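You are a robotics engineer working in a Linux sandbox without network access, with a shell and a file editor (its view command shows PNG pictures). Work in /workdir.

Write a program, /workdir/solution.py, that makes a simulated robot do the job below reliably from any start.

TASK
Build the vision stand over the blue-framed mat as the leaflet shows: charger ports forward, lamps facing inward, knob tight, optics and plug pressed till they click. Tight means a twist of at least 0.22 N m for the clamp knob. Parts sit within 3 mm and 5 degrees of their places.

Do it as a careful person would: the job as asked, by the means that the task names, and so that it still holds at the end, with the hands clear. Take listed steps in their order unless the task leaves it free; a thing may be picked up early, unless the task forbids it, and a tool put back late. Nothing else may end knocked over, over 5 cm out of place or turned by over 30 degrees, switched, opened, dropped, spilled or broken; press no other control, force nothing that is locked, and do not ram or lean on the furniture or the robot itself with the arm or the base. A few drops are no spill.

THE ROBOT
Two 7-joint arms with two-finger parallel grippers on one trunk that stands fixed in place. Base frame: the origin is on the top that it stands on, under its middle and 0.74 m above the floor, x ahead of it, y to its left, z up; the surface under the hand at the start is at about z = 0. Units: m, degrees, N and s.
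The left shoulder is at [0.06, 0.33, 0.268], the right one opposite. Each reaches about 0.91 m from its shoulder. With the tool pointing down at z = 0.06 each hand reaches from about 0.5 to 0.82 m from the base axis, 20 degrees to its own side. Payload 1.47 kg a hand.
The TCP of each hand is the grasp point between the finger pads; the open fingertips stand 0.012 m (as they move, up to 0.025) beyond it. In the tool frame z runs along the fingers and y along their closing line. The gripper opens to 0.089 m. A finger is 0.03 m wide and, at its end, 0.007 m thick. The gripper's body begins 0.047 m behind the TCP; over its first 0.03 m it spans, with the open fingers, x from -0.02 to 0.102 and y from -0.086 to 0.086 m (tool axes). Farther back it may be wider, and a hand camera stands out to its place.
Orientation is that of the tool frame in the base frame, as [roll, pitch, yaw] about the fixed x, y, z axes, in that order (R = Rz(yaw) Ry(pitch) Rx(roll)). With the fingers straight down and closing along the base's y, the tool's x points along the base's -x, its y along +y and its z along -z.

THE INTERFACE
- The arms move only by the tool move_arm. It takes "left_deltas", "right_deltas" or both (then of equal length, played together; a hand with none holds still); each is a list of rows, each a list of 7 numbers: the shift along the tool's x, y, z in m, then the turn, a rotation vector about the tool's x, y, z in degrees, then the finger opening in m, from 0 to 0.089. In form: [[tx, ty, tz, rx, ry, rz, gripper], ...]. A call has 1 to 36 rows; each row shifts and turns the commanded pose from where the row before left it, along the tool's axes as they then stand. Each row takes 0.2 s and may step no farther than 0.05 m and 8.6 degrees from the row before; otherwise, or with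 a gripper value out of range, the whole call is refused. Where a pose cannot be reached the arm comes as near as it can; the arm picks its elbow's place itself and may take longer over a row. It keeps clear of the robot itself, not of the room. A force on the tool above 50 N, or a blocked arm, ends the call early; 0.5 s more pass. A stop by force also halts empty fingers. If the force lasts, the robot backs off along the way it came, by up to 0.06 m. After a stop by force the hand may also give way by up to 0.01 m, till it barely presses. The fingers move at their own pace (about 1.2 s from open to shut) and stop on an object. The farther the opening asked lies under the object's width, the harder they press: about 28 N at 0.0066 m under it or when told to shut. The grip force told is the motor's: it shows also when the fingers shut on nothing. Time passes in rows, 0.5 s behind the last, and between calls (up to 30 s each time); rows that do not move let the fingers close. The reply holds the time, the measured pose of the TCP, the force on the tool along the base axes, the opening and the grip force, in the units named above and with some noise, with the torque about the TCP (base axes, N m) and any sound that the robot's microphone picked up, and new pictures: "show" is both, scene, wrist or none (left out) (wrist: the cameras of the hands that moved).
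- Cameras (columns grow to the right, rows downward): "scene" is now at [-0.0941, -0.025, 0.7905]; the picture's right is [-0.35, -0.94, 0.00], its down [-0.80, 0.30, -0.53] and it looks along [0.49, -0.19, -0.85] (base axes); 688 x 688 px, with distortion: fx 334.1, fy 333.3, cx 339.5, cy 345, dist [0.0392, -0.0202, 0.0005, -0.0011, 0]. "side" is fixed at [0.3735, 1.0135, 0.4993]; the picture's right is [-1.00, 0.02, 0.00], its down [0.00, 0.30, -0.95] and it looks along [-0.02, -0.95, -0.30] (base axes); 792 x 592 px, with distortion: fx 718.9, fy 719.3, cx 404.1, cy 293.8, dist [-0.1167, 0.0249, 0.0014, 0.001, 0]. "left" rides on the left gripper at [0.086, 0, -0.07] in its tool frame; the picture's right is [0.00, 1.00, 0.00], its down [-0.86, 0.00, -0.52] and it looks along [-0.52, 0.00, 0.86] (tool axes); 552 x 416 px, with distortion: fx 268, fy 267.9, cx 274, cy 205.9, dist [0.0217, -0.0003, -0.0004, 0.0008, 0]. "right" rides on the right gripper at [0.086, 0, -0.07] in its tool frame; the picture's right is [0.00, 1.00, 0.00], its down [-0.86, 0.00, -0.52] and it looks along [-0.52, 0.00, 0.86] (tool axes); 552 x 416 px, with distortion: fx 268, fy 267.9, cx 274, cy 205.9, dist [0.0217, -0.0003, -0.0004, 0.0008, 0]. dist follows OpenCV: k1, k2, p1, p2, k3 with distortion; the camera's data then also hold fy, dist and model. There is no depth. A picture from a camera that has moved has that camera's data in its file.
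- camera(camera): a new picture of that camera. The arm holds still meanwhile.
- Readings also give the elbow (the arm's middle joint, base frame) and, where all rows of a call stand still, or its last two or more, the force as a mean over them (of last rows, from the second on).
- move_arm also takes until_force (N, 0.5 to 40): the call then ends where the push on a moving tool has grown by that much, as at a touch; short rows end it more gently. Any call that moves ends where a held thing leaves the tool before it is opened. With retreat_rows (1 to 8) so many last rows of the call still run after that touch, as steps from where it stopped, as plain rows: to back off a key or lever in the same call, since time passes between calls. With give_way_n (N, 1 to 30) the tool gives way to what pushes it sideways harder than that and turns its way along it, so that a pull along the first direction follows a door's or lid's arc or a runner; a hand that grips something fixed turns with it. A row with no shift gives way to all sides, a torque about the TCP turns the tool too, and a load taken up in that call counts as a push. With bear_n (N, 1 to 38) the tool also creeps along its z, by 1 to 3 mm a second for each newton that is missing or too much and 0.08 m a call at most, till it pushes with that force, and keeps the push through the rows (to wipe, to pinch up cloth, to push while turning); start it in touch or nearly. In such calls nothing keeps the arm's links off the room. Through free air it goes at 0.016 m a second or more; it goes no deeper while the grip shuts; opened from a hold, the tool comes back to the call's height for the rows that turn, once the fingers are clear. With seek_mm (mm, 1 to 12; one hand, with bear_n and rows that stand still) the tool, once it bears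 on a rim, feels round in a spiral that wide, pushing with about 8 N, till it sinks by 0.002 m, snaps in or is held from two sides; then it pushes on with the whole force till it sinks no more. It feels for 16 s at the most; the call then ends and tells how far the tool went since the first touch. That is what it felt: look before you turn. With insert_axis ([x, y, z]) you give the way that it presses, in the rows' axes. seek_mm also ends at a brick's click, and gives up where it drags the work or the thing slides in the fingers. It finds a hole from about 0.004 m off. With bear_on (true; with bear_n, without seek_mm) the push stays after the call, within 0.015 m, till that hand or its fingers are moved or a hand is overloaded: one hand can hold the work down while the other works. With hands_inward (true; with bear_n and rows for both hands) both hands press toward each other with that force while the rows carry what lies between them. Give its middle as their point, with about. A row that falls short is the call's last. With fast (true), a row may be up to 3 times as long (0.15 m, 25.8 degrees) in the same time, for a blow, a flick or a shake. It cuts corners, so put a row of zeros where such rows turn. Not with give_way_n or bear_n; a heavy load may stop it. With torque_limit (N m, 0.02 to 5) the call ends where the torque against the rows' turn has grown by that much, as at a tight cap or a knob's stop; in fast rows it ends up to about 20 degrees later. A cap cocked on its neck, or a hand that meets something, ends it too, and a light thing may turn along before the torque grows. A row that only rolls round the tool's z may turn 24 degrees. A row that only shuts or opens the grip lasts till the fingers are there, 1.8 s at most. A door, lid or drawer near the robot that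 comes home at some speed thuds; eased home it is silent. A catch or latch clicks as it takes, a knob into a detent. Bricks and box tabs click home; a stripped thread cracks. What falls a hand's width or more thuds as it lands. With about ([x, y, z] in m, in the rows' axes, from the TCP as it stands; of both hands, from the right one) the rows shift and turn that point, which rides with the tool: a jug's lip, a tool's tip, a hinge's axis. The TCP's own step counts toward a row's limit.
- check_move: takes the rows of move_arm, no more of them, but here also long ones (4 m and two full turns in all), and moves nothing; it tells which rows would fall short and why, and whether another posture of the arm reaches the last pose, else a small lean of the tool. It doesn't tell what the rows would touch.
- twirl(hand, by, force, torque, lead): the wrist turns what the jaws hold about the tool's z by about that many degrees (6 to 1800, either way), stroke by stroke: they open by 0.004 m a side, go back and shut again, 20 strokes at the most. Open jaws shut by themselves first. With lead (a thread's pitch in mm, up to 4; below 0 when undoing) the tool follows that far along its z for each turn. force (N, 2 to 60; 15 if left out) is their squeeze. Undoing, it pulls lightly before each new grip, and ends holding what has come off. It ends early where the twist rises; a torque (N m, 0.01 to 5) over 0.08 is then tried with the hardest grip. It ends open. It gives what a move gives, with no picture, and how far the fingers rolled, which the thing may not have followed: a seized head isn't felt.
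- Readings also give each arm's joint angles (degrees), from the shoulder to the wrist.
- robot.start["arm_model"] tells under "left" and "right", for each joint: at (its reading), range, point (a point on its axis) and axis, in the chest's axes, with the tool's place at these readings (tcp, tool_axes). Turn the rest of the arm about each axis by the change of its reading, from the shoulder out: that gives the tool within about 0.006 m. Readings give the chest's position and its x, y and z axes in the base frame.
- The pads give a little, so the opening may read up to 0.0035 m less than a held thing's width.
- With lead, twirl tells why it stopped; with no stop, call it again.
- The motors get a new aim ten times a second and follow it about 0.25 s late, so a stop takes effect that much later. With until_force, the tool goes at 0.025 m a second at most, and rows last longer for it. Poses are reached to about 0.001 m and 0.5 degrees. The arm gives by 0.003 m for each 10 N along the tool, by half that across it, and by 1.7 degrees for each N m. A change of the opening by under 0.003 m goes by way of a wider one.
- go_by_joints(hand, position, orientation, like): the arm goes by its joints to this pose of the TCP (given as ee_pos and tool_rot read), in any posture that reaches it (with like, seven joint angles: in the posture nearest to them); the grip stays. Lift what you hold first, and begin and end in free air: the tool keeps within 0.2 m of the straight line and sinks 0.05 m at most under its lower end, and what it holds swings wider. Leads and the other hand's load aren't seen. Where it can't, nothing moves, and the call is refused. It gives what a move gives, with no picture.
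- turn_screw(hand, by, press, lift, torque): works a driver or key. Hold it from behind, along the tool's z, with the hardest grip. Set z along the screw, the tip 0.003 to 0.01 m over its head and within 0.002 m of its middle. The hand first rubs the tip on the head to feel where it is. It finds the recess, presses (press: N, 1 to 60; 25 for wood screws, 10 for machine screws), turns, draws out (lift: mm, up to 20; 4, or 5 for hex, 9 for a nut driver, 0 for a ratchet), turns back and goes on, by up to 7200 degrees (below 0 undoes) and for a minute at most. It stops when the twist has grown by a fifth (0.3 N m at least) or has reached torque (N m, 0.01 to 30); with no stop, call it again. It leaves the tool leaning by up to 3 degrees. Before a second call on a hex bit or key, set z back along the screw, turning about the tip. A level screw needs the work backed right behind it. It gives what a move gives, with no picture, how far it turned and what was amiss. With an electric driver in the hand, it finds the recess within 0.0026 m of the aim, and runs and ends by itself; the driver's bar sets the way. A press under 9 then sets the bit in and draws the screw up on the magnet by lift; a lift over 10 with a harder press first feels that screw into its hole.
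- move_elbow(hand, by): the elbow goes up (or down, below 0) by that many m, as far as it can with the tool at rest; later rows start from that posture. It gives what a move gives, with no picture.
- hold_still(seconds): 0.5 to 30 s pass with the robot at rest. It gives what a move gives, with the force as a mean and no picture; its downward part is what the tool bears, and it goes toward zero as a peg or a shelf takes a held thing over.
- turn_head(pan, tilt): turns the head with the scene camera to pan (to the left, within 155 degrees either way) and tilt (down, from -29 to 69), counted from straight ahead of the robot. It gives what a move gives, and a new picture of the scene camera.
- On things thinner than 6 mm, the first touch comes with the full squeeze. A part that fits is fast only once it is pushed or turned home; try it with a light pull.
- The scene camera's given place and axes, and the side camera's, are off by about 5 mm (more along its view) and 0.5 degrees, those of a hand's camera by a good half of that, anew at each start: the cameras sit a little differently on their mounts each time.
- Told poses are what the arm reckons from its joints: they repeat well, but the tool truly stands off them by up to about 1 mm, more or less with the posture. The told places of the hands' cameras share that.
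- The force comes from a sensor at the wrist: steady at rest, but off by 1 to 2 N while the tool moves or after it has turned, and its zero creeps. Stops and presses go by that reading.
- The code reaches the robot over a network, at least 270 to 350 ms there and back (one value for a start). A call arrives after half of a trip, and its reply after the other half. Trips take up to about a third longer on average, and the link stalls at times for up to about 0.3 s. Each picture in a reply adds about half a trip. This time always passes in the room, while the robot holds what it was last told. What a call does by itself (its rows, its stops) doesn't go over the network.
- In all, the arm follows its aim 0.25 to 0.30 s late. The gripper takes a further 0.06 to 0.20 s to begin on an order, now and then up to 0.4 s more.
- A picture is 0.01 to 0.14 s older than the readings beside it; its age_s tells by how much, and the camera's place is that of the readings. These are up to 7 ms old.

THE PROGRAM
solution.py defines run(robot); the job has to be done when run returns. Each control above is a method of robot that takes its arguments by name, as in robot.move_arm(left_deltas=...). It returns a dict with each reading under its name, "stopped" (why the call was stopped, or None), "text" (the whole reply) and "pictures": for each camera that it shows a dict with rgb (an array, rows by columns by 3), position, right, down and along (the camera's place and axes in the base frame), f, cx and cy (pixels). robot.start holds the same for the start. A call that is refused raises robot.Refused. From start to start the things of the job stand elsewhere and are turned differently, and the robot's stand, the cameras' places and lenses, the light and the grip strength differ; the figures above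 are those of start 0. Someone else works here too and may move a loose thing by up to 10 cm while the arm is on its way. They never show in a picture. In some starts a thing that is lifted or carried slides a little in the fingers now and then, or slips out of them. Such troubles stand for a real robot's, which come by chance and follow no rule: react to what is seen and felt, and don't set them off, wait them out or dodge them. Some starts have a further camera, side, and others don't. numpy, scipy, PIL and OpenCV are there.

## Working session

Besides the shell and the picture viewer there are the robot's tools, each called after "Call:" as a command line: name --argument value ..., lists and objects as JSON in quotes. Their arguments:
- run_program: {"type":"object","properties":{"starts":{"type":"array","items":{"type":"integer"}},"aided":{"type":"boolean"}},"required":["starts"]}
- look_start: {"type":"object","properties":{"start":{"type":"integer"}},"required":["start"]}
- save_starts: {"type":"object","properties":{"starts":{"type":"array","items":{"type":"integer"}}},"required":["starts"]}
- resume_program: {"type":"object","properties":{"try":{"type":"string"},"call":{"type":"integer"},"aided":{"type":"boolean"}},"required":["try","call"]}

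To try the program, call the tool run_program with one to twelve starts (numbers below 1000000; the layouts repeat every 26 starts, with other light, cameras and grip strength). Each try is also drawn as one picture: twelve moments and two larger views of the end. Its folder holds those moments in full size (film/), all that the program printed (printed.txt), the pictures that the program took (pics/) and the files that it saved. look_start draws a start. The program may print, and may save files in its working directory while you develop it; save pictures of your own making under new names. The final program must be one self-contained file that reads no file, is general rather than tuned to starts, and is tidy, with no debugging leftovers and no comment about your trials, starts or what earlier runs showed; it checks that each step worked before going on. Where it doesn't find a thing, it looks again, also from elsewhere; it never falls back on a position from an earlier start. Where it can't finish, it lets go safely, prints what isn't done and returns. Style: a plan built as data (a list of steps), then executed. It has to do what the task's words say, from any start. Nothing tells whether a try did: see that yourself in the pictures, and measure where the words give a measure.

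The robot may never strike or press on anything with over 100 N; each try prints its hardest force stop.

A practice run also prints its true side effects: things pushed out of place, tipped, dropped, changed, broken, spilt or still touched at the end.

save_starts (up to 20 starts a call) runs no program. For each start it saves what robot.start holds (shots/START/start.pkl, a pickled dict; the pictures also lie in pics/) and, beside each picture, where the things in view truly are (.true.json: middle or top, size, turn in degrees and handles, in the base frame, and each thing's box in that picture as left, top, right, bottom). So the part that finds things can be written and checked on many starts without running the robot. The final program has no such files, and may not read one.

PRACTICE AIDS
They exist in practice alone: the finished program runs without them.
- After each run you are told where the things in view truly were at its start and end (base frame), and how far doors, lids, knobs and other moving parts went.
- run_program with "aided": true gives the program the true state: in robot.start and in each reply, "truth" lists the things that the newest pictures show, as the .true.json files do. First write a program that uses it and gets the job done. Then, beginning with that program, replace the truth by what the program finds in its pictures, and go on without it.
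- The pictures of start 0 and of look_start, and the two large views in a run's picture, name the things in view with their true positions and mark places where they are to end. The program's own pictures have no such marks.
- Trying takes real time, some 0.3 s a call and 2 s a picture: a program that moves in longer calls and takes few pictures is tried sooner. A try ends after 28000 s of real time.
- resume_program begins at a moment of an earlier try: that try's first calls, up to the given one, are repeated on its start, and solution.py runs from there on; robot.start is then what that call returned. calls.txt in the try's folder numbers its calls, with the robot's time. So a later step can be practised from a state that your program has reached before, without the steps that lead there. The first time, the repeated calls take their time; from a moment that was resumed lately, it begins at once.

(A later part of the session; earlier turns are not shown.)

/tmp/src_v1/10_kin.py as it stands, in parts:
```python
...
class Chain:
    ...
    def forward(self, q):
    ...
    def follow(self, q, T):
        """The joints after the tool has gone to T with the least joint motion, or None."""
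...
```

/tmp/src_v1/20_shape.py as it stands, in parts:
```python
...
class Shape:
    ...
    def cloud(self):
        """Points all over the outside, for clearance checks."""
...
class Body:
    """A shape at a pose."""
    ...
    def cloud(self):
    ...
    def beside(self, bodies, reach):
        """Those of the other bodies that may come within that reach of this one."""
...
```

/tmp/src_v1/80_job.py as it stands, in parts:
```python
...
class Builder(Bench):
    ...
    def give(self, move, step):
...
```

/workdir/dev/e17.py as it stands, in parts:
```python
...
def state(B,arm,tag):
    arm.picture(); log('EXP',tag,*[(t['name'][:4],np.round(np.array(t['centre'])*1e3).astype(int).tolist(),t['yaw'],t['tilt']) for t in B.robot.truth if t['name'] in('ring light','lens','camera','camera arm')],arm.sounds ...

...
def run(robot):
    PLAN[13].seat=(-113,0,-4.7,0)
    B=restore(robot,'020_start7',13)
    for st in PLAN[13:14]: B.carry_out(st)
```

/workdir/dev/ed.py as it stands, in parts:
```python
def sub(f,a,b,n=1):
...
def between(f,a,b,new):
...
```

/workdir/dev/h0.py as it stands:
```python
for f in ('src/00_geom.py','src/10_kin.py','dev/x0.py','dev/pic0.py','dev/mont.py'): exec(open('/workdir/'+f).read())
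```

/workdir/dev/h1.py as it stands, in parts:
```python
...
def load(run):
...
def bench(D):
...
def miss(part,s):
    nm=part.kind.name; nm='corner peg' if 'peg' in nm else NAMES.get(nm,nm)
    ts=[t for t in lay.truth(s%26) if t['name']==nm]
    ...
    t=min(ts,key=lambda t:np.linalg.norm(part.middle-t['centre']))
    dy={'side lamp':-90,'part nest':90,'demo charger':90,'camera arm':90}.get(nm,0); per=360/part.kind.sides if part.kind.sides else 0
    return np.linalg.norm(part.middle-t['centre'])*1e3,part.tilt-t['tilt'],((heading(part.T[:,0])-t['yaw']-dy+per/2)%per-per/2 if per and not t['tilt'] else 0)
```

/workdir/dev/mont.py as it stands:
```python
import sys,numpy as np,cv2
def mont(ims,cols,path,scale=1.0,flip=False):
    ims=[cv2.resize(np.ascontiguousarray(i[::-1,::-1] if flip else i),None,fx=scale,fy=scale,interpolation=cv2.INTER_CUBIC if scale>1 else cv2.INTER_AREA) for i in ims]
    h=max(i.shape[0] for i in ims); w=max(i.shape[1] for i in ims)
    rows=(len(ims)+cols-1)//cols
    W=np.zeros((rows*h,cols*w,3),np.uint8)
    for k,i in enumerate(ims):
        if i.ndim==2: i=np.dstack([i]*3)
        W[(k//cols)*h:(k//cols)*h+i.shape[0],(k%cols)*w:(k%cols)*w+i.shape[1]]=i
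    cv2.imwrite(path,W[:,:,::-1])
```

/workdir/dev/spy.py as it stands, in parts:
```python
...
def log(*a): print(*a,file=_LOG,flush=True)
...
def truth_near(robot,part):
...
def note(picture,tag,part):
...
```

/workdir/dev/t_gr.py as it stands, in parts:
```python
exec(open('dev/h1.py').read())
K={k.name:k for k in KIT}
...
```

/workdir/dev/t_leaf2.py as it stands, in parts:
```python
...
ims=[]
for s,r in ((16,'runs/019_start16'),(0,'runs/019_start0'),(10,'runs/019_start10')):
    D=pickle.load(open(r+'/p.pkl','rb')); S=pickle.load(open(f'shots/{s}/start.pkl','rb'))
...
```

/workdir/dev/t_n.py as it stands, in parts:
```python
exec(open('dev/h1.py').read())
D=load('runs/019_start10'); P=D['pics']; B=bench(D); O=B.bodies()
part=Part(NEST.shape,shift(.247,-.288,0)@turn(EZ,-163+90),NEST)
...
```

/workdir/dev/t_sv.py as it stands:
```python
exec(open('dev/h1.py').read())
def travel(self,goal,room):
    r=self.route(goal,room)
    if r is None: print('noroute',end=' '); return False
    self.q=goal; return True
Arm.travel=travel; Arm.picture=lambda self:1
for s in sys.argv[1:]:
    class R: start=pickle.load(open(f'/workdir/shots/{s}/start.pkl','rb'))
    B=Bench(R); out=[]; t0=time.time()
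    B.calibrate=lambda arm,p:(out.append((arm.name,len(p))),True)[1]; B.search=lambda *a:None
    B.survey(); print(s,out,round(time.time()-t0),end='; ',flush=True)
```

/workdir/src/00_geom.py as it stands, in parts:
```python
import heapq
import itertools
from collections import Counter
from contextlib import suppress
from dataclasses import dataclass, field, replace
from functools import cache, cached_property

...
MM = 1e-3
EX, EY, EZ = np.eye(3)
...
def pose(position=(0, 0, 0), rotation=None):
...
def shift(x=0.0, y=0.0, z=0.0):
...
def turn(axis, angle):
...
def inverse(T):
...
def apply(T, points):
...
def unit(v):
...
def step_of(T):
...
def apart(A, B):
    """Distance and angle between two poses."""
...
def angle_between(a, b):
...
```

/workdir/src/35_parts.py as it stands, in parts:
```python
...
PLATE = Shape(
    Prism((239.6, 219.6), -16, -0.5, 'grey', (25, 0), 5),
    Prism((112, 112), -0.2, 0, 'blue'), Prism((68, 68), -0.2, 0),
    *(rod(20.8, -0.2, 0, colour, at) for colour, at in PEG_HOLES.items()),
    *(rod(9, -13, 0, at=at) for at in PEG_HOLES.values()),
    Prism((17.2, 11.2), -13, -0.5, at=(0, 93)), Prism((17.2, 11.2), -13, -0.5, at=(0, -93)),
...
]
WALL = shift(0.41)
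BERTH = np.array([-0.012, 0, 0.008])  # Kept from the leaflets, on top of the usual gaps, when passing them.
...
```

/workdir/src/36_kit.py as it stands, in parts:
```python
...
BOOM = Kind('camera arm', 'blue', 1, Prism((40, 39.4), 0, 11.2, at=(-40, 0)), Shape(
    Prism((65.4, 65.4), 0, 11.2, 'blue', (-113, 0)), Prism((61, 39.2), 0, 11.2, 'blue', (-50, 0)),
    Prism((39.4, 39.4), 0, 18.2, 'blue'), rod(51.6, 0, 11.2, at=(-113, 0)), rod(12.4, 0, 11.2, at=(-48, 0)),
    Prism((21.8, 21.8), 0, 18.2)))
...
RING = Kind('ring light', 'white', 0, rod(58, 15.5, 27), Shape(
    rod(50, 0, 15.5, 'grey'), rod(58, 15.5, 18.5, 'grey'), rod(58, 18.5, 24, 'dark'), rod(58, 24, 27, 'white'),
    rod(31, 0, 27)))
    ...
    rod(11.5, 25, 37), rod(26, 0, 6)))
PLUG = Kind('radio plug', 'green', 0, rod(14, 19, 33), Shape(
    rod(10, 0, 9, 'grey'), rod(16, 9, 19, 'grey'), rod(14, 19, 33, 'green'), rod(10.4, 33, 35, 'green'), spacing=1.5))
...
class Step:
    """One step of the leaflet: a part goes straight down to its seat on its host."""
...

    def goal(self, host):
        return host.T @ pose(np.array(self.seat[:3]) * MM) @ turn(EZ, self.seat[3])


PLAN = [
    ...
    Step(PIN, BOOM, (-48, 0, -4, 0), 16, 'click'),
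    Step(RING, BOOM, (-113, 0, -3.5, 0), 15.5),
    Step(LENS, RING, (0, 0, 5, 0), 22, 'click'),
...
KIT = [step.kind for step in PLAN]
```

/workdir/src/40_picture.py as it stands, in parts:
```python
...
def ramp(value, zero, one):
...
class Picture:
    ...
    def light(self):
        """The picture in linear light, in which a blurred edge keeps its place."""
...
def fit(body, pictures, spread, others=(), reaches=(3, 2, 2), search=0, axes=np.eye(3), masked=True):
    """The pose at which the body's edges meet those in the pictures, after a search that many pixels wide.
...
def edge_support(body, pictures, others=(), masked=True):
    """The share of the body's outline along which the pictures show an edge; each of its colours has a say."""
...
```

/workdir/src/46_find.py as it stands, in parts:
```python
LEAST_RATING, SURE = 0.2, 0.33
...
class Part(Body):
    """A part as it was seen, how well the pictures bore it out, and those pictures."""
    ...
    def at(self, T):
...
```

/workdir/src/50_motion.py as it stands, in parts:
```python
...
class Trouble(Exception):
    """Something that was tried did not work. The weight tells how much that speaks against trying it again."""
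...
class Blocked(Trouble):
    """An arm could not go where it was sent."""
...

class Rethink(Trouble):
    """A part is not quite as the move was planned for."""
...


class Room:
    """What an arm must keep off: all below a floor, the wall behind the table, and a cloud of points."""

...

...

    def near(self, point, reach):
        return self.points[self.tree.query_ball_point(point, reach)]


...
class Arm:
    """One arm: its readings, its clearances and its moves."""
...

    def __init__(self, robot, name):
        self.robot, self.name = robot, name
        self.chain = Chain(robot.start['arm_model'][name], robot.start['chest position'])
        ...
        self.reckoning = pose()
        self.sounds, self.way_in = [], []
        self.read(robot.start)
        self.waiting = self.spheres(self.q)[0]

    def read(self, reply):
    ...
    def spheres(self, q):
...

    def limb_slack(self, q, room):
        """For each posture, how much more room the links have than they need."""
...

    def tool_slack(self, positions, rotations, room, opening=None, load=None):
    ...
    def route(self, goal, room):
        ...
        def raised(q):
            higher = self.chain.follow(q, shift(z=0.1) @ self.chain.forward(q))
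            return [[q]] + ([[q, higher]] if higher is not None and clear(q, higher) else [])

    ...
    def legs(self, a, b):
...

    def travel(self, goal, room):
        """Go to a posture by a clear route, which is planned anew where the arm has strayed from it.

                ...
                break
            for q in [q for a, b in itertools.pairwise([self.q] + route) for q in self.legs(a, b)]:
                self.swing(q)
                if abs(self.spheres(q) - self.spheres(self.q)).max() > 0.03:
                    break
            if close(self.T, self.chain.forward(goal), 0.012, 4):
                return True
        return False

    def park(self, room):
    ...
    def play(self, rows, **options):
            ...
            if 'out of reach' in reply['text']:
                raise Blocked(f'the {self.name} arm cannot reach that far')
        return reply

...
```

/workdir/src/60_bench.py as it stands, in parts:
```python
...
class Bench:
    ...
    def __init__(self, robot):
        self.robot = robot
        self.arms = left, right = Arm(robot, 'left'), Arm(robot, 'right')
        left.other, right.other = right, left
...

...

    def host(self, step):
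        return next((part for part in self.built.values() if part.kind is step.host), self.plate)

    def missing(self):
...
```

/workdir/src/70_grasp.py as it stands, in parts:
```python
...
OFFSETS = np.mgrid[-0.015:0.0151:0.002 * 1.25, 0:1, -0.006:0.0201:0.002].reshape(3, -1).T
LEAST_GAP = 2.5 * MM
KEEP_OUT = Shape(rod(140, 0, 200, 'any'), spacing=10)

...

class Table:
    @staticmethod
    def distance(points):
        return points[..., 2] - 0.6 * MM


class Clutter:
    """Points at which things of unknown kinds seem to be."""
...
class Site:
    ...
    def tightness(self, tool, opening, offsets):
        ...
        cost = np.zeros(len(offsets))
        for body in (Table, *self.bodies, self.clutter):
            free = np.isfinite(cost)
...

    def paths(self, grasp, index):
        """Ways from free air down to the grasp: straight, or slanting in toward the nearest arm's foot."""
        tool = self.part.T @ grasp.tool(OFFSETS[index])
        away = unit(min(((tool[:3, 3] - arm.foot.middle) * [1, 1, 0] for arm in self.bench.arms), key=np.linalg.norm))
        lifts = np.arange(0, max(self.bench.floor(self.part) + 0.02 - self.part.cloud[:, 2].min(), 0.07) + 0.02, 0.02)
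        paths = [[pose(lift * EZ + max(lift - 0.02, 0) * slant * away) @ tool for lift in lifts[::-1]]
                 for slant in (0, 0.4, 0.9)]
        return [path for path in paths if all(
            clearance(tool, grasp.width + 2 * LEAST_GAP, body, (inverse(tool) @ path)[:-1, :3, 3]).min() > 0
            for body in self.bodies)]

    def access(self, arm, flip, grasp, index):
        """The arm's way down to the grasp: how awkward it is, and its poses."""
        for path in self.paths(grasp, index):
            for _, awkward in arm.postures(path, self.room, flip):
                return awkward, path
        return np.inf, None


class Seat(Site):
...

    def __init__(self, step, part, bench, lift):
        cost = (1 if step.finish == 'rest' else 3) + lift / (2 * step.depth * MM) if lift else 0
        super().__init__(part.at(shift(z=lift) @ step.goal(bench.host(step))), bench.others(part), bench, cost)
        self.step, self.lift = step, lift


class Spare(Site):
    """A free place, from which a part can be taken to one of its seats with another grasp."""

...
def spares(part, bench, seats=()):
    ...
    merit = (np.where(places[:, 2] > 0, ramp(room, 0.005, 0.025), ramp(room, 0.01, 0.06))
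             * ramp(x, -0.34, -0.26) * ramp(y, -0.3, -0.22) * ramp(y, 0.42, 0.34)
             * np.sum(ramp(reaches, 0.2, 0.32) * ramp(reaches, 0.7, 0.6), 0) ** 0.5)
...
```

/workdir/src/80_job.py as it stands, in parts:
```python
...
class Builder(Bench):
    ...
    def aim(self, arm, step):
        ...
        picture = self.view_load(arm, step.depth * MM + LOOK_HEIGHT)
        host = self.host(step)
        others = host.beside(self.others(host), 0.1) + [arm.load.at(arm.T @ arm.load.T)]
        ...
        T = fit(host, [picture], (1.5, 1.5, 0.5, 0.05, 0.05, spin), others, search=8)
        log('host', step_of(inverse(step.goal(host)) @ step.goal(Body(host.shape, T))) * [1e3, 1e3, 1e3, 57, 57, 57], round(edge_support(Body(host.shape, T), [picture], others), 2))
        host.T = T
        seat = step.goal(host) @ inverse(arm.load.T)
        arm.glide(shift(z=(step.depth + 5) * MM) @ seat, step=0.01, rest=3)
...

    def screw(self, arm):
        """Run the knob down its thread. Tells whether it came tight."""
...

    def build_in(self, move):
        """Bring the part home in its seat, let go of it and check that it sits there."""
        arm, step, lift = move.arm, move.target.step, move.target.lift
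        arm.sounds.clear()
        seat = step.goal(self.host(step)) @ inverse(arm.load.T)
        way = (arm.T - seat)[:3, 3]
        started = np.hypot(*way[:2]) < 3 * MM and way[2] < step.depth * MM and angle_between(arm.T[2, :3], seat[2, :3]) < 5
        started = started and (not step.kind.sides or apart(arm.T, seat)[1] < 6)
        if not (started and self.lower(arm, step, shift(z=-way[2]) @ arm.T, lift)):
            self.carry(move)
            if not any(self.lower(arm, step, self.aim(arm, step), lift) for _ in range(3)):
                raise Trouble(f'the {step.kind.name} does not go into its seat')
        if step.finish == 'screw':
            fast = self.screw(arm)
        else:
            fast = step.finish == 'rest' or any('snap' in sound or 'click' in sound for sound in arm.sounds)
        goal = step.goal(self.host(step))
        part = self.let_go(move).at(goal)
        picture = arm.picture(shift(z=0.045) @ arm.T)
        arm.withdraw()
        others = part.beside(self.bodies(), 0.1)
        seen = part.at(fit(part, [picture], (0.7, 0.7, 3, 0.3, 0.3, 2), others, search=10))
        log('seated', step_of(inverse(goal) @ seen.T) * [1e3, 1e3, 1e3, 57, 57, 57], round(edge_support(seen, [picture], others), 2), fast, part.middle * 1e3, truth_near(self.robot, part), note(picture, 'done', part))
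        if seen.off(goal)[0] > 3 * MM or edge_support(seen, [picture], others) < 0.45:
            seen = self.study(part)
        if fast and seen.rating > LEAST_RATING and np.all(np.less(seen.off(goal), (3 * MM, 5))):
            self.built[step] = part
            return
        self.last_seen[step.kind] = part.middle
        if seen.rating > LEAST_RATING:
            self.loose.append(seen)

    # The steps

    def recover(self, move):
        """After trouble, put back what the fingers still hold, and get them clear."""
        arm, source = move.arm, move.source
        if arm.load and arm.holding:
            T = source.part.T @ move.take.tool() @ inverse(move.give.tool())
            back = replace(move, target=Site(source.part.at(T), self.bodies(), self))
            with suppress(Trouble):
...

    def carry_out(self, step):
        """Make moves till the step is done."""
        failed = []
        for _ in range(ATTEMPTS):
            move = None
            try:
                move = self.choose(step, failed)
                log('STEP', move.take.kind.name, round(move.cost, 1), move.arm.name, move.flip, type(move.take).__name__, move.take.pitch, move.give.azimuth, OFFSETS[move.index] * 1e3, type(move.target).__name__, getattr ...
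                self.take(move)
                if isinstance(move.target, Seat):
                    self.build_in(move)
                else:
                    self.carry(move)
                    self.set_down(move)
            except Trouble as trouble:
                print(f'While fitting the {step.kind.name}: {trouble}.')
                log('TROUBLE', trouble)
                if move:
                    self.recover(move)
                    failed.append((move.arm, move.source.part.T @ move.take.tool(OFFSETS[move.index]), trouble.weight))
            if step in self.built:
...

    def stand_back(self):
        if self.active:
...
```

```bash
cd /workdir && cat src/46_find.py; sed -n 150,201p src/20_shape.py; grep -n "@cache" -A1 src/*.py | grep def
```

```text
LEAST_RATING, SURE = 0.2, 0.33


@dataclass(eq=False)
class Part(Body):
    """A part as it was seen, how well the pictures bore it out, and those pictures."""
    kind: Kind
    rating: float = 1.0
    pictures: tuple = ()
    studied: bool = False

    @property
    def tilt(self):
        return float(angle_between(self.T[:3, 2], EZ))

    @property
    def top_side(self):
        """The normal, in the part's axes, of that side of it which is most nearly on top."""
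        up = self.T[2, :3]
        return unit(up * (abs(up) == abs(up).max() if self.kind.sides or abs(up[2]) > 0.75 else [1, 1, 0]))

    @property
    def level(self):
        return angle_between(self.top_side, self.T[2, :3]) < 1

    def at(self, T):
        return replace(self, T=T)

    def off(self, T):
        """By what distance and angle the part is off that pose, as far as its symmetry lets one tell."""
        period = 360 / self.kind.sides if self.kind.sides else 1e-3
        spin = heading((inverse(T) @ self.T)[:, 0]) % period
        return (np.linalg.norm(self.middle - self.at(T).middle),
                max(angle_between(self.T[:3, 2], T[:3, 2]), min(spin, period - spin)))

    def collides(self, bodies):
        return any(np.mean(a.distance(b.cloud) < MM) > 0.3
                   for body in self.beside(bodies, 0) for a, b in ((self, body), (body, self)))

    def hover(self, bodies):
        """How far the part would drop till it met the table or one of the bodies; below zero if sunk in."""
        points = self.cloud
        drops = np.arange(-5 * MM, points[:, 2].min(), 0.5 * MM)
        met = np.zeros(len(drops), bool)
        for body in self.beside(bodies, 0.01):
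            met |= np.mean(body.distance(points - drops[:, None, None] * EZ) < 0, 1) > 0.01
        return drops[met][0] * (not met[0]) if met.any() else points[:, 2].min()


def best_views(points, pictures, others, count=5):
    """The nearest pictures that show most of the points."""
    points = points[::len(points) // 25 + 1]
    nearest = sorted(pictures, key=lambda picture: np.linalg.norm(picture.eye - points.mean(0)))
    return list(itertools.islice((p for p in nearest if p.shows(points, others).mean() > 0.4), count))


def rated(part, pictures, others):
    colour = stencil_of(part.shape).match(part.T[None], pictures)[0][0]
    edges = edge_support(part, pictures, others)
    sunk = [-body.distance(part.cloud).min() for body in part.beside(others, 0)
            if part.tilt > 1 or body.shape is not RACK]
    rests = ramp(max([abs(part.hover(others))] + sunk), 6 * MM, 2 * MM)
    return replace(part, rating=np.sqrt(colour) * edges * rests, pictures=tuple(pictures))


def levelled(part):
    """The part turned about its middle till its top side is level."""
    up = part.T[2, :3]
    square = turn(unit(np.cross(part.top_side, up)), angle_between(part.top_side, up))
    return part.at(part.T @ pose(part.shape.middle) @ square @ pose(-part.shape.middle))


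def settle(part, pictures, others):
    """The part's pose made exact by the edges in the pictures that show it best."""
    def resting(part):
        return part.at(shift(z=-part.hover(others)) @ part.T)

    pictures, others = best_views(part.cloud, pictures, others), part.beside(others, 0.12)
    options = [replace(part, rating=0.0)]
    if len(pictures) > 1:
        if part.tilt > 1:
            part = part.at(fit(part, pictures, (2, 2, 2, 9, 9, 9), others, (4, 3, 2, 2), search=8))
            options.append(rated(part, pictures, others))
            part = levelled(part)
        part = resting(part.at(fit(part, pictures, (3, 3, 3, 0, 0, 7), others, (3,), search=10)))
        options.append(rated(part.at(fit(part, pictures, (3, 3, 0.3, 0, 0, 8), others)), pictures, others))
    return max(options, key=lambda option: option.rating * (1 if option.level else 0.8))


def paint_match(part, pictures, others):
    """How well all that the pictures show of the part has the right colour, from 0 to 1."""
    points, normals, colours = (values[part.shape.skin[2] != 'any'] for values in part.shape.skin)
    points, normals = apply(part.T, points), normals @ part.T[:3, :3].T
    layers = np.array([COLOURS.index(colour) for colour in colours])
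    matched = total = 0
    for picture in pictures:
        weights = np.sum(unit(picture.eye - points) * normals, 1) - 0.15
        seen = np.flatnonzero(weights > 0)
        seen = seen[picture.shows(points[seen], others + [part])]
        columns, rows = np.round(picture.project(points[seen])).astype(int).T
        matched += weights[seen] @ picture.colours[layers[seen], rows, columns]
        total += weights[seen].sum()
    return matched / 255 / (total + 1)


def oriented(part, pictures, others):
    """The part in that quarter turn about its own axis which suits its edges and its prints best."""
    @cache
    def fitted(angle):
        return fit(part.at(part.T @ turn(EZ, angle)), pictures, (2, 2, 0.3, 0, 0, 3), others, search=6)

    def suits(angle):
        turned = part.at(fitted(angle % 180) @ turn(EZ, angle - angle % 180))
        paint = paint_match(turned, pictures, others) if part.kind.sides == 1 else 0
        return edge_support(turned, pictures, others) + 3 * paint

    pictures, others = best_views(part.cloud, pictures, others), part.beside(others, 0.12)
    if part.kind not in TWO_FACED or not pictures:
        return part
    square = np.ptp((part.shape.high - part.shape.low)[:2]) < 5 * MM
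    return part.at(part.T @ turn(EZ, max(range(0, 360 // part.kind.sides, 90 if square else 180), key=suits)))


def supports(point, bodies):
    """The heights at which a part near the point may rest."""
    raised = any(body.distance(np.r_[point[:2], DECK / 2][None])[0] < 5 * MM for body in bodies)
    return (0, DECK / 3, DECK) if raised else (0,)


def sightings(kind, pictures, places, others, upright):
    """The best guesses at where a part of this kind stands upright, or lies in some other way."""
    stencil, middle, size = stencil_of(kind.shape), kind.patch.mean(0), np.ptp(kind.patch, axis=0)
    attitudes = kind.attitudes([0] if upright else [50, 90, 120, 180]) @ pose(-middle)
    pattern = np.vstack([apply(T, kind.patch[::len(attitudes)]) for T in attitudes])
    reach = 2 * MM + size.max() / 10
    offsets = lattice((-reach, -reach), (reach + MM, reach + MM), reach / (1 + reach // 0.006)) if upright else [0]
    spots = []
    for support in (0, DECK):
        heights = support + (middle[2] if upright else size.min() / 2)
        heights = heights + size[2] * (np.linspace(-0.4, 0.4, 6) if upright and size[2] > 0.05 else np.zeros(1))
        some = colour_spots(pictures, kind.colour, heights, pattern, places)
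        spots.extend(some[np.all([body.distance(some) > 2 * MM for body in others], 0)][:14 if upright else 8])
    starts = []
    for spot in thinned(np.reshape(spots, (-1, 3)), 0.012):
        if near := best_views(spot + 4 * MM * directions(9), pictures, others, 4):
            poses = np.vstack([pose(spot + offset) @ attitudes for offset in offsets])
            poses = np.vstack([stencil.standing(poses, support) for support in supports(spot, others)])
            scores = stencil.scores(poses, near)
            starts.append((scores.max(), poses[np.argsort(-scores)[:3 if upright else 8]], near))
    spread = (3, 3, 1.5, 0, 0, 8) if upright else (2.5, 2.5, 0.7, 9, 9, 14)
    guesses = [guess for _, poses, near in sorted(starts, key=lambda start: -start[0])[:7]
               for guess in zip(*stencil.climb(poses, near, spread, rounds=7, tries=30))]
    found = []
    for T, score in sorted(guesses, key=lambda guess: -guess[1]):
        part = Part(kind.shape, T, kind)
        twins = sum(np.linalg.norm(part.middle - other.middle) < 0.01 for other in found)
        if score > 0.3 and len(found) < 5 and twins < 2 and not part.collides(others):
            found.append(settle(part, pictures, others))
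    return found


def find_parts(kinds, pictures, places, others, mistakes=()):
    """The parts of these kinds that the pictures show at the places, apart from the other bodies.

    A guess counts for less where an earlier one has turned out to be a mistake.
    """
    def guess(kind, others, upright):
        for part in sightings(kind, pictures, places, others, upright):
            doubts = sum(old.kind is kind and part.off(old.T)[0] < 8 * MM for old in mistakes)
            yield replace(part, rating=part.rating * 0.75 ** doubts)

    def choose(least):
        chosen = []
        for part in sorted(guesses, key=lambda part: -part.rating * (1 if part.tilt < 1 else 0.8)):
            wanted = kinds.count(part.kind) > sum(other.kind is part.kind for other in chosen)
            if wanted and part.rating > least and not part.collides(chosen):
                chosen.append(part)
        return chosen

    guesses = [part for kind in Counter(kinds) for part in guess(kind, others, True)]
    sure = choose(0.55)
    for kind in Counter(kinds) - Counter(part.kind for part in sure):
        guesses += [*guess(kind, others + sure, False), *(guess(kind, others + sure, True) if sure else ())]
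    return choose(LEAST_RATING)


            if prism.colour and prism.corner and prism.top - prism.bottom > MM:
                points, _ = prism.flanks(eye, self.spacing)
                pieces.append((points, EZ + 0 * points, np.ones(len(points), bool), np.full(len(points), prism.colour)))
        pieces = list(map(np.concatenate, zip(*pieces)))
        seen = ~self.hides(pieces[0], eye)
        return [piece[seen] for piece in pieces]

    def hides(self, points, eye, margin=-0.1 * MM):
        """Which of the points this body, grown by the margin, hides from the eye."""
        way = eye - points + 1e-12
        ends = (np.array([self.low - margin, self.high + margin])[:, None] - points) / way
        first, last = np.maximum(ends.min(0).max(1), 0), np.minimum(ends.max(0).min(1), 1)
        hidden = last > first
        if hidden.any():
            along = first[hidden, None] + (last - first)[hidden, None] * np.linspace(0.1, 1, 20) ** 1.5
            samples = points[hidden, None] + along[..., None] * way[hidden, None]
            hidden[hidden] = self.distance(samples).min(1) < margin
        return hidden


def thinned(points, cell):
    """One point for each cube of that size."""
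    return points[np.unique(np.round(points / cell), axis=0, return_index=True)[1]]


@dataclass(eq=False)
class Body:
    """A shape at a pose."""
    shape: Shape
    T: np.ndarray

    @property
    def middle(self):
        return apply(self.T, self.shape.middle)

    @property
    def cloud(self):
        return apply(self.T, self.shape.cloud)

    def distance(self, points):
        return self.shape.distance(apply(inverse(self.T), points))

    def hides(self, points, eye, margin=-0.1 * MM):
        back = inverse(self.T)
        return self.shape.hides(apply(back, points), apply(back, eye), margin)

    def beside(self, bodies, reach):
        """Those of the other bodies that may come within that reach of this one."""
        return [body for body in bodies
                if body is not self and body.distance(self.middle[None])[0] < self.shape.radius + reach]


src/20_shape.py-112-    def skin(self):
src/20_shape.py-127-    def creases(self):
src/20_shape.py-139-    def cloud(self):
src/30_robot.py-60-def fingers_shape(width):
src/30_robot.py-65-def gripper_shape(width):
src/36_kit.py-11-    def patch(self):
src/40_picture.py-65-    def open_view(self):
src/40_picture.py-96-    def light(self):
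src/40_picture.py-101-    def colours(self):
src/40_picture.py-126-    def grain(self):
src/46_find.py-109-    def fitted(angle):
src/50_motion.py-49-def sparse_cloud(shape):
src/70_grasp.py-36-    def frame(self):
src/70_grasp.py-58-    def looseness(self):
src/70_grasp.py-71-    def touch(self):
src/70_grasp.py-102-def gripper_points(opening):
src/70_grasp.py-213-    def onward(self):
```

```bash
cd /workdir && export OMP_NUM_THREADS=1 OPENBLAS_NUM_THREADS=1; cat > dev/t_as.py <<'EOF'
exec(open('dev/h1.py').read())
K={k.name:k for k in KIT}
for r in ['020_start1','020_start7','020_start9','020_start14','020_start17','019_start0','019_start10']:
    D=load('runs/'+r); P=D['plate']; built={}
    for p in D['pics']:
        if getattr(p,'tag',None)!='done': continue
        nm,T=p.extra[0]; part=Part(K[nm].shape,T,K[nm]); built[nm+(str(round(T[1,3],1)) if 'lamp' in nm else '')]=part
        if nm not in('ring light','lens','camera','radio plug'): continue
        B=list(built.values()); boom=built['camera arm']
        Tp=fit(Body(PLATE,P),[p],(1.5,1.5,0.3,0.05,0.05,0.5),B,search=8)
        Tb=fit(boom,[p],(1,2,0.5,0.05,0.05,1.5),[b for b in B if b is not boom],search=10)
        Tq=fit(part,[p],(2,2,0.5,0.05,0.05,0),[b for b in B if b is not part],search=10)
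        t={t['name']:np.array(t['centre']) for t in p.truth or []}
        pg=[t['centre'] for t in p.truth or [] if t['name']=='corner peg']
        tr=(t['ring light']-(np.mean(pg,0) if len(pg)==4 else t['part nest']))@P[:3,:3]*1e3 if 'part nest' in t and 'ring light' in t else ''
        print(r,nm[:6],'boom',apply(inverse(Tp)@Tb,[-.113,0,0])*1e3,round(edge_support(boom.at(Tb),[p],[b for b in B if b is not boom]),2),'part',(inverse(Tp)@Tq)[:2,3]*1e3,'abs',(inverse(P)@Tq)[:2,3]*1e3,'true',tr)
EOF
python3 dev/t_as.py
```

```text
020_start1 ring l boom [ -1.06   0.07 130.63] 0.86 part [-0.81  0.62] abs [-2.22  0.07] true [ -1.01   0.   137.  ]
020_start1 lens boom [ -0.96  -0.38 130.48] 0.74 part [-1.52 -0.54] abs [-3.21 -0.99] true [ -1.01   0.   136.  ]
020_start1 camera boom [ -1.04  -3.42 130.54] 0.81 part [-2.25 -4.6 ] abs [-3.05 -4.72] true [ -1.  -3. 135.]
020_start1 camera boom [  1.95  -3.15 130.42] 0.52 part [-1.7  -3.06] abs [-3.35 -3.4 ] true [ -1.  -3. 135.]
020_start1 radio  boom [ -1.13  -1.63 130.7 ] 0.87 part [-1.84 -2.2 ] abs [-1.76 -1.91] true [ -1.  -1. 135.]
020_start7 ring l boom [ -1.04   0.38 130.24] 0.83 part [-2.26  0.53] abs [-1.34  1.07] true [ -0.99   1.   137.  ]
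020_start7 lens boom [ -1.02   0.72 130.27] 0.83 part [-1.28  0.79] abs [-0.84  0.2 ] true [ -1.   0. 136.]
020_start7 camera boom [ -0.88  -1.47 130.04] 0.8 part [-2.15 -1.5 ] abs [-1.15 -1.8 ] true [ -1.  -1. 135.]
020_start7 radio  boom [ -0.86  -0.85 130.21] 0.69 part [-0.53 -0.62] abs [-1.15 -1.25] true [ -1.  -1. 135.]
020_start9 ring l boom [ -1.58  -1.3  130.64] 0.77 part [-1.42 -0.53] abs [-1.44 -1.68] true [ -2.    -0.99 137.  ]
020_start9 lens boom [ -1.69  -1.05 130.33] 0.78 part [-2.38 -1.17] abs [-2.33 -0.89] true [ -1.    -0.99 136.  ]
020_start9 camera boom [ -1.36  -1.26 130.1 ] 0.72 part [-1.76 -1.02] abs [-1.62 -2.08] true [ -1.    -0.99 136.  ]
020_start9 radio  boom [ -1.5    1.37 129.71] 0.74 part [-2.74  1.02] abs [-2.68  0.83] true [ -2.     1.01 135.  ]
020_start14 ring l boom [ -1.33   0.1  130.45] 0.88 part [-0.93  0.08] abs [-1.35 -0.19] true [ -0.99  -0.   137.  ]
020_start14 lens boom [ -1.45   0.34 130.48] 0.86 part [-1.26  0.41] abs [-1.57  0.06] true [ -0.99  -0.   136.  ]
020_start14 camera boom [  0.46  -0.37 130.01] 0.77 part [-1.46 -0.94] abs [-1.98 -1.26] true [ -0.99  -0.   135.  ]
020_start14 radio  boom [ -1.24  -0.76 129.93] 0.77 part [-0.88 -0.02] abs [-1.26 -0.39] true [ -0.99  -0.   135.  ]
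020_start17 ring l boom [ -1.13   0.41 130.35] 0.81 part [-0.51 -0.16] abs [-0.81  0.52] true [ -1.   0. 137.]
020_start17 lens boom [ -0.81   0.13 130.68] 0.82 part [-0.94  0.59] abs [-0.44  0.73] true [ -1.   1. 136.]
020_start17 camera boom [ -0.91   0.17 130.85] 0.79 part [-1.66  0.69] abs [-1.94  0.72] true [ -1.   1. 136.]
020_start17 radio  boom [ -0.24   2.16 130.9 ] 0.77 part [-0.63  3.05] abs [-0.13  2.99] true [  0.01   3.   135.  ]Traceback (most recent call last):
  File "/workdir/dev/t_as.py", line 13, in <module>
    t={t['name']:np.array(t['centre']) for t in p.truth or []}
                                                ^^^^^^^
AttributeError: 'Picture' object has no attribute 'truth'
```

```bash
cd /workdir && cat dev/ed.py && cp -r src /tmp/src_bak_0640 && python3 - <<'EOF'
exec(open('dev/ed.py').read())
sub('src/36_kit.py',"Step(RING, BOOM, (-113, 0, -3.5, 0), 15.5),","Step(RING, BOOM, (-113, 0, -4.7, 0), 15.5, 'click'),")
sub('src/00_geom.py',"import heapq","import gc\nimport heapq")
sub('src/00_geom.py',"from functools import cache, cached_property","from functools import cache, cached_property, lru_cache")
sub('src/30_robot.py',"@cache\ndef fingers_shape","@lru_cache(40)\ndef fingers_shape")
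sub('src/30_robot.py',"@cache\ndef gripper_shape","@lru_cache(40)\ndef gripper_shape")
sub('src/35_parts.py',"WALL = shift(0.41)","WALL = shift(0.403) @ turn(EY, -90)")
f='src/50_motion.py'
between(f,"class Room:","    def near(",'''class Plane:
    """All that lies below the x-y plane of a pose."""

    def __init__(self, T):
        self.T = T

    def distance(self, points):
        return (points - self.T[:3, 3]) @ self.T[:3, 2]


class Room:
    """What an arm must keep off: all below a floor, the wall behind the table, and a cloud of points."""

    def __init__(self, points, wall, floor):
        self.tree, self.wall, self.floor = cKDTree(points), wall, floor

    def distance(self, points, limit):
        nearest = np.minimum(self.tree.query(points, distance_upper_bound=limit)[0], limit)
        return np.min([nearest, points[..., 2] - self.floor, self.wall.distance(points)], 0)

''')
EOF
grep -n "\.near(\|room\.points\|\.wall\|WALL" src/*.py dev/t_gr.py dev/t_sv.py; sed -n 18,52p src/50_motion.py; cat dev/t_gr.py
```

```text
def sub(f,a,b,n=1):
    f='/workdir/'+f; s=open(f).read(); assert a in s,(f,a); open(f,'w').write(s.replace(a,b,n))
def between(f,a,b,new):
    f='/workdir/'+f; s=open(f).read(); i=s.index(a); j=s.index(b,i) if b else len(s); open(f,'w').write(s[:i]+new+s[j:])
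src/35_parts.py:26:WALL = shift(0.403) @ turn(EY, -90)
src/50_motion.py:35:        self.tree, self.wall, self.floor = cKDTree(points), wall, floor
src/50_motion.py:39:        return np.min([nearest, points[..., 2] - self.floor, self.wall.distance(points)], 0)
src/60_bench.py:59:        return Room(np.vstack(points), self.plate.T @ WALL, 0.012 if low else self.floor())
    weight = 0.3


class Plane:
    """All that lies below the x-y plane of a pose."""

    def __init__(self, T):
        self.T = T

    def distance(self, points):
        return (points - self.T[:3, 3]) @ self.T[:3, 2]


class Room:
    """What an arm must keep off: all below a floor, the wall behind the table, and a cloud of points."""

    def __init__(self, points, wall, floor):
        self.tree, self.wall, self.floor = cKDTree(points), wall, floor

    def distance(self, points, limit):
        nearest = np.minimum(self.tree.query(points, distance_upper_bound=limit)[0], limit)
        return np.min([nearest, points[..., 2] - self.floor, self.wall.distance(points)], 0)

    def near(self, point, reach):
        return self.points[self.tree.query_ball_point(point, reach)]


def gaps(a, b):
    """The gap between each sphere of a (n, i, 4) and each of b (n, j, 4)."""
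    squares = (np.sum(a[..., :3] ** 2, -1)[..., None] + np.sum(b[..., :3] ** 2, -1)[..., None, :]
               - 2 * a[..., :3] @ transposed(b[..., :3]))
    return np.sqrt(np.maximum(squares, 0)) - a[..., 3, None] - b[..., None, :, 3]


def wrist_flip(q):
exec(open('dev/h1.py').read())
K={k.name:k for k in KIT}
log=lambda *a:None
for s in sys.argv[2:]:
    D=load(f'runs/013_start{s}' if s!='2' else 'runs/012_start2'); B=bench(D); B.__class__=Builder; P=B.table_points()
    B.loose=[Part(K[n].shape,T,K[n],1,(),True) for n,T,r in pickle.load(open(f'/tmp/found{s}.pkl','rb'))]
    B.things=find_clutter(D['pics'],P); B.calibrated=list(B.arms)
    for a in B.arms: a.q=REST.copy(); a.waiting=a.spheres(a.q)[0]
    for st in PLAN[:int(sys.argv[1])]:
      for _ in range(4):
        t0=time.time()
        try: m=B.choose(st,[])
        except Trouble as e: print(s,e,'%.1fs'%(time.time()-t0)); m=None; break
        p=m.source.part
        if m.cost>4.5 or time.time()-t0>8: print(s,p.kind.name,round(p.tilt),'%.1fs'%(time.time()-t0),'%.1f'%m.cost,m.arm.name,m.flip,type(m.take).__name__,m.take.pitch,m.give.azimuth,OFFSETS[m.index][::2]*1e3,m.source.opening(m.take,m.index),type(m.target).__name__,getattr(m.target,'lift',None),round(m.target.part.tilt),flush=True)
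        B.forget(p)
        if isinstance(m.target,Seat): break
        B.loose.append(m.target.part); B.set_aside.add(p.kind)
      B.built[st]=Part(st.kind.shape,st.goal(B.host(st)),st.kind)
```

```bash
cd /workdir && python3 - <<'EOF'
exec(open('dev/ed.py').read())
f='src/50_motion.py'
sub(f,'''
    def near(self, point, reach):
        return self.points[self.tree.query_ball_point(point, reach)]
''','')
sub(f,"@cache\ndef sparse_cloud","@lru_cache(40)\ndef sparse_cloud")
sub(f,'''class Rethink(Trouble):''','''class OutOfReach(Blocked):
    """An arm would have come too near the robot itself, or to the end of a joint."""


class Rethink(Trouble):''')
sub(f,"raise Blocked(f'the {self.name} arm cannot reach that far')","raise OutOfReach(f'the {self.name} arm cannot reach that far')")
sub(f,"""    def __init__(self, robot, name):
        self.robot, self.name = robot, name""","""    def __init__(self, robot, name, sounds):
        self.robot, self.name, self.sounds = robot, name, sounds""")
sub(f,"        self.sounds, self.way_in = [], []\n","        self.way_in = []\n")
sub(f,'''    def limb_slack(self, q, room):''','''    def from_foot(self, T):
        """The level way to that pose from the nearer of the two arms' feet."""
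        return min(((T - arm.foot.T)[:3, 3] * [1, 1, 0] for arm in (self, self.other)), key=np.linalg.norm)

    def limb_slack(self, q, room):''')
sub(f,'''            higher = self.chain.follow(q, shift(z=0.1) @ self.chain.forward(q))
''','''            way = self.from_foot(T := self.chain.forward(q))
            higher = self.chain.follow(q, pose(0.1 * (EZ if np.linalg.norm(way) > 0.18 else unit(way))) @ T)
''')
sub(f,'''            for q in [q for a, b in itertools.pairwise([self.q] + route) for q in self.legs(a, b)]:
                self.swing(q)
                if abs(self.spheres(q) - self.spheres(self.q)).max() > 0.03:
                    break
''','''            try:
                for q in [q for a, b in itertools.pairwise([self.q] + route) for q in self.legs(a, b)]:
                    self.swing(q)
                    if abs(self.spheres(q) - self.spheres(self.q)).max() > 0.03:
                        break
            except OutOfReach:
                self.back_off(room)
''')
sub(f,'''    def travel(self, goal, room):''','''    def back_off(self, room):
        """Take the tool a little farther from the robot, if there is room for that."""
        T = pose(0.06 * unit(self.from_foot(self.T))) @ self.T
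        if self.tool_slack(T[:3, 3], T[:3, :3], room) > 0:
            self.glide(T)

    def travel(self, goal, room):''')
f='src/60_bench.py'
sub(f,"""        self.robot = robot
        self.arms = left, right = Arm(robot, 'left'), Arm(robot, 'right')""","""        self.robot, self.sounds = robot, []
        self.arms = left, right = Arm(robot, 'left', self.sounds), Arm(robot, 'right', self.sounds)""")
sub(f,"self.plate.T @ WALL,","Plane(self.plate.T @ WALL),")
sub(f,'''    def host(self, step):
        return next((part for part in self.built.values() if part.kind is step.host), self.plate)
''','''    def fitted(self, kind):
        """The part of that kind in the stand; for None, the base plate."""
        return next((part for part in self.built.values() if part.kind is kind), self.plate)

    def goal(self, step):
        """The pose that the step's part is to get."""
        return self.fitted(step.host).T @ pose(np.array(step.seat[:3]) * MM) @ turn(EZ, step.seat[3])
''')
f='src/36_kit.py'
sub(f,'''
    def goal(self, host):
        return host.T @ pose(np.array(self.seat[:3]) * MM) @ turn(EZ, self.seat[3])
''','')
f='src/70_grasp.py'
sub(f,"    @cache\n    def looseness","    @lru_cache(600)\n    def looseness")
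sub(f,"@cache\ndef gripper_points","@lru_cache(200)\ndef gripper_points")
between(f,"class Table:","class Clutter","")
sub(f,"KEEP_OUT =","TABLE = Plane(shift(z=0.6 * MM))\nKEEP_OUT =")
sub(f,"(Table, *self.bodies, self.clutter)","(TABLE, self.room.wall, *self.bodies, self.clutter)")
between(f,"    def paths(self","    def access(",'''    def paths(self, grasp, index):
        """Ways from free air down to the grasp: straight, or slanting in toward the nearest arm's foot."""
        def path(slant):
            return [pose(lift * EZ + max(lift - 0.02, 0) * slant * unit(away)) @ tool for lift in lifts[::-1]]

        def clear(slant):
            offsets = (inverse(tool) @ path(slant))[:-1, :3, 3]
            swept = self.part.cloud[::5] + offsets[:-1, None] @ tool[:3, :3].T
            return all(clearance(tool, grasp.width + 2 * LEAST_GAP, body, offsets).min() > 0
                       and not (slant and body.distance(swept).min() < 3 * MM)
                       for body in (self.room.wall, *self.bodies))

        tool = self.part.T @ grasp.tool(OFFSETS[index])
        away = self.bench.arms[0].from_foot(tool)
        lifts = np.arange(0, max(self.bench.floor(self.part) + 0.02 - self.part.cloud[:, 2].min(), 0.07) + 0.02, 0.02)
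        slants = (0, 0.4, 0.9) if np.linalg.norm(away) > 0.15 else (0.7, 0.35, 0)
        return [path(slant) for slant in slants if clear(slant)]

''')
between(f,"    def __init__(self, step, part, bench, lift):","class Spare",'''    def __init__(self, step, part, bench, lift):
        cost = (1 if step.finish == 'rest' else 3) + lift / (2 * step.depth * MM) if lift else 0
        height = lift or -OVERTRAVEL * (step.finish == 'click')
        super().__init__(part.at(shift(z=height) @ bench.goal(step)), bench.others(part), bench, cost)
        self.step, self.lift = step, lift


''')
sub(f,"LEAST_GAP = 2.5 * MM","LEAST_GAP = 2.5 * MM\nOVERTRAVEL = 2.5 * MM  # Left free under the fingers where they are to press a part in.")
sub(f,"* ramp(x, -0.34, -0.26) * ramp(y, -0.3, -0.22)","* ramp(x, -0.34, -0.26) * ramp(x, 0.2, 0.1) * ramp(y, -0.3, -0.22)")

f='src/80_job.py'
s=open(f).read().replace("step.goal(self.host(step))","self.goal(step)"); open(f,'w').write(s)
sub(f,"host = self.host(step)","host = self.fitted(step.host)")
sub(f,"step_of(inverse(step.goal(host)) @ step.goal(Body(host.shape, T)))","step_of(inverse(self.goal(step)) @ T @ inverse(host.T) @ self.goal(step))")
sub(f,"seat = step.goal(host) @","seat = self.goal(step) @")
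between(f,"    @staticmethod\n    def clicks","    def screw(",'''    def snaps(self):
        return sum(sound.count('snap') + sound.count('click') for sound in self.sounds)

    def latched(self):
        """Whether more catches were heard to take than to come undone since the step began."""
        return self.snaps() > sum(sound.count('pop') for sound in self.sounds)

    def lower(self, arm, step, seat, lift):
        """Lower the load into its seat, feeling for the way in. Tells whether it got there."""
        def short():
            log('short', (arm.T - seat)[:3, 3] * 1e3)
            return arm.T[2, 3] - seat[2, 3] - lift - KNOB_TRAVEL * (step.finish == 'screw')

        def press(force):
            if step.finish == 'click' and not lift and arm.holding and self.snaps() == snaps:
                arm.feel(shift(z=-0.018) @ arm.T, force=force, step=0.5 * MM)

        snaps = self.snaps()
        mouth = shift(z=min(arm.T[2, 3] - seat[2, 3], step.depth * MM + 4 * MM)) @ seat
        arm.feel(mouth, shift(z=lift or -4 * MM) @ seat, force=4, step=1.5 * MM)
        press(7)
        if short() > HOME and arm.holding and self.snaps() == snaps:
            arm.play(arm.still(5), bear_n=9, seek_mm=4, insert_axis=(-arm.T[2, :3]).tolist())
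        for force in (10, 16) if short() < 2 * HOME else ():
            press(force)
        if not arm.holding:
            raise Trouble(f'the {step.kind.name} has slipped out of the fingers')
        return short() < HOME * (1 + (self.snaps() > snaps))

''')
between(f,"    def build_in(self, move):","    def carry_out(",'''    def build_in(self, move):
        """Bring the part home in its seat, let go of it and check that it sits there."""
        arm, step, lift = move.arm, move.target.step, move.target.lift
        seat = self.goal(step) @ inverse(arm.load.T)
        way = (arm.T - seat)[:3, 3]
        lean = apart(arm.T, seat)[1] if step.kind.sides else angle_between(arm.T[2, :3], seat[2, :3])
        started = np.hypot(*way[:2]) < 3.5 * MM and way[2] < step.depth * MM and lean < 6
        if not (started and self.lower(arm, step, shift(z=-way[2]) @ arm.T, lift)):
            self.carry(move)
            if not any(self.lower(arm, step, self.aim(arm, step), lift) for _ in range(3)):
                raise Trouble(f'the {step.kind.name} does not go into its seat')
        tight = step.finish != 'screw' or self.screw(arm)
        part = self.let_go(move).at(goal := self.goal(step))
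        self.last_seen[step.kind] = part.middle
        picture = arm.picture(shift(z=0.045) @ arm.T)
        arm.withdraw()
        others = part.beside(self.bodies(), 0.1)
        seen = part.at(fit(part, [picture], (1, 1, 3, 0.3, 0.3, 2), others, search=10))
        log('seated', step_of(inverse(goal) @ seen.T) * [1e3, 1e3, 1e3, 57, 57, 57], round(edge_support(seen, [picture], others), 2), tight, part.middle * 1e3, truth_near(self.robot, part), note(picture, 'done', part))
        if not in_place(seen, goal) or edge_support(seen, [picture], others) < 0.45:
            seen = self.study(part)
        if tight and seen.rating > LEAST_RATING and in_place(seen, goal):
            self.built[step] = part
            if step.kind in OPTICS:
                self.true_up(picture, step.kind is RING)
            if step.finish != 'click' or self.latched():
                return
            del self.built[step]
        if seen.rating > LEAST_RATING:
            self.loose.append(seen)

    # Truing up the optics

    def swerve(self, picture):
        """Find the camera arm in the picture, and tell how far aside of the mat's middle it holds the ring light."""
        boom = self.fitted(BOOM)
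        plate = fit(self.plate, [picture], (1.5, 1.5, 0.3, 0.05, 0.05, 0.5), self.others(self.plate), search=8)
        boom.T = fit(boom, [picture], (1, 2, 0.5, 0.05, 0.05, 1.5), self.others(boom), search=10)
        for step, part in self.built.items():
            if step.kind in OPTICS:
                part.T = self.goal(step)
        log('swerve', (inverse(plate) @ self.fitted(RING).T)[:3, 3] * 1e3, self.sounds)
        return (inverse(plate) @ self.fitted(RING).T)[1, 3]

    def true_up(self, picture, first):
        """Where need be, take hold of the ring light, bring it over the mat's middle and push it toward the column.

        The camera arm has play on the column, and the ring's catch lets go on the far side of its hole.
        """
        ring, failed = self.fitted(RING), []
        toward, aside, _ = self.plate.T[:3, :3].T
        for _ in range(3):
            swerve = self.swerve(picture)
            if self.latched() and abs(swerve) < SWERVE and not first:
                return
            self.surroundings = self.room(low=True), Clutter(self.clutter())
            site = Site(ring, self.others(ring), self)
            if not (move := choose_move(site, [site], failed, 25)):
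                return
            log('STEP true', round(move.cost, 1), move.arm.name, move.flip, type(move.take).__name__, move.take.pitch, move.take.azimuth, OFFSETS[move.index] * 1e3)
            with self.attempt(move, failed):
                arm = self.reach(move)
                self.close_fingers(move)
                arm.feel(pose(-swerve * aside) @ arm.T, force=6, step=0.5 * MM)
                for way, force in ((toward, 4), (-EZ, 6), (toward, 7)):
                    arm.feel(pose(4 * MM * way) @ arm.T, force=force, step=0.5 * MM)
                    if self.latched():
                        break
                arm.grip(site.opening(move.take, move.index))
                picture, first = arm.picture(shift(z=0.045) @ arm.T), False
                arm.withdraw()

    # The steps

    def recover(self, move):
        """After trouble, put back what the fingers still hold, and get them clear."""
        arm, source = move.arm, move.source
        if arm.load and arm.holding:
            T = source.part.T @ move.take.tool() @ inverse(move.give.tool())
            back = replace(move, target=Site(source.part.at(T), self.bodies(), self))
            with suppress(Trouble):
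                self.carry(back)
                self.set_down(back)
        if arm.load and arm.holding:
            with suppress(Trouble):
                arm.back_off(self.room())
            with suppress(Trouble):
                arm.feel(shift(z=-arm.T[2, 3]) @ arm.T, force=3, step=5 * MM)
        if arm.load:
            self.last_seen[arm.load.kind], arm.load = arm.T[:3, 3], None
        with suppress(Trouble):
            if arm.opening < move.take.width:
                arm.grip(max(move.take.width, arm.width) + 2 * LEAST_GAP)
            arm.way_in = arm.way_in or [shift(z=self.floor() + 0.05 - arm.T[2, 3]) @ arm.T]
            arm.withdraw()

    @contextmanager
    def attempt(self, move, failed):
        """If the move runs into trouble, get clear and add it to the failed ones."""
        try:
            yield
        except Trouble as trouble:
            print(f'While handling the {move.take.kind.name}: {trouble}.')
            log('TROUBLE', trouble)
            self.recover(move)
            failed.append((move.arm, move.source.part.T @ move.take.tool(OFFSETS[move.index]), trouble.weight))
        gc.collect()

''')
between(f,"    def carry_out(","    def stand_back(",'''    def carry_out(self, step):
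        """Make moves till the step is done."""
        failed = []
        self.sounds.clear()
        for _ in range(ATTEMPTS):
            if not (move := self.choose(step, failed)):
                continue
            log('STEP', move.take.kind.name, round(move.cost, 1), move.arm.name, move.flip, type(move.take).__name__, move.take.pitch, move.give.azimuth, OFFSETS[move.index] * 1e3, type(move.target).__name__, getattr(move.target, 'lift', None), round(move.source.part.tilt), round(move.target.part.tilt), memory())
            with self.attempt(move, failed):
                self.take(move)
                if isinstance(move.target, Seat):
                    self.build_in(move)
                else:
                    self.carry(move)
                    self.set_down(move)
            if step in self.built:
                return
        raise Trouble(f'the {step.kind.name} could not be fitted')

''')
sub('src/00_geom.py',"from contextlib import suppress","from contextlib import contextmanager, suppress")
EOF
```

```text
(no output)
```

Call:
resume_program --try "020_start7" --call 424 --aided true

```text
start 7: the program ran to its end; ended at 1737 s after 158 calls; force stops 0; side effects: none; picture: runs/026_start7/film.png
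truly, at the start (base frame, m): corner peg middle [0.06, -0.067, 0.015], turned -3.0 degrees; corner peg middle [0.443, 0.043, 0.015], turned 111.0 degrees; corner peg middle [0.415, 0.224, 0.015], turned 163.0 degrees; corner peg middle [0.369, 0.064, 0.015], turned -122.0 degrees; side lamp middle [0.463, -0.044, 0.014], turned 42.0 degrees; side lamp middle [0.355, 0.194, 0.032], turned -150.0 degrees; part nest middle [0.042, -0.211, 0.008], turned -117.0 degrees; demo charger middle [0.142, 0.002, 0.015], turned -14.0 degrees; column middle [0.49, -0.296, 0.085], turned -75.0 degrees; camera arm middle [0.377, -0.223, 0.01], turned -86.0 degrees; clamp collar middle [0.439, 0.158, 0.005], turned -23.0 degrees; clamp knob middle [0.084, 0.138, 0.011], turned -176.0 degrees; ring light middle [0.195, -0.389, 0.014], turned 166.0 degrees; lens middle [0.344, -0.305, 0.021], turned 179.0 degrees; camera middle [0.196, -0.245, 0.019], turned -84.0 degrees; radio plug middle [0.295, 0.161, 0.023], turned 130.0 degrees
truly, at the end (base frame, m): corner peg middle [0.223, 0.007, 0.019], turned -70.0 degrees; corner peg middle [0.223, -0.117, 0.019], turned 121.0 degrees; corner peg middle [0.347, 0.007, 0.019], turned -5.0 degrees; corner peg middle [0.347, -0.117, 0.019], turned 143.0 degrees; side lamp middle [0.285, -0.148, 0.036], turned 91.0 degrees; side lamp middle [0.285, 0.038, 0.036], turned -90.0 degrees; part nest middle [0.285, -0.055, 0.024], turned 90.0 degrees; demo charger middle [0.285, -0.055, 0.039], turned -90.0 degrees; column middle [0.397, -0.055, 0.101], turned -90.0 degrees; camera arm middle [0.334, -0.055, 0.155], turned -90.0 degrees; clamp collar middle [0.397, -0.056, 0.17], turned 4.0 degrees; clamp knob middle [0.397, -0.055, 0.186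], turned -105.0 degrees; ring light middle [0.284, -0.056, 0.155], turned 98.0 degrees; lens middle [0.284, -0.056, 0.167], turned 76.0 degrees; camera middle [0.284, -0.056, 0.201], turned -176.0 degrees; radio plug middle [0.284, -0.056, 0.228], turned 77.0 degrees
353 272 cpu 81 MB 366 06:47:58
```

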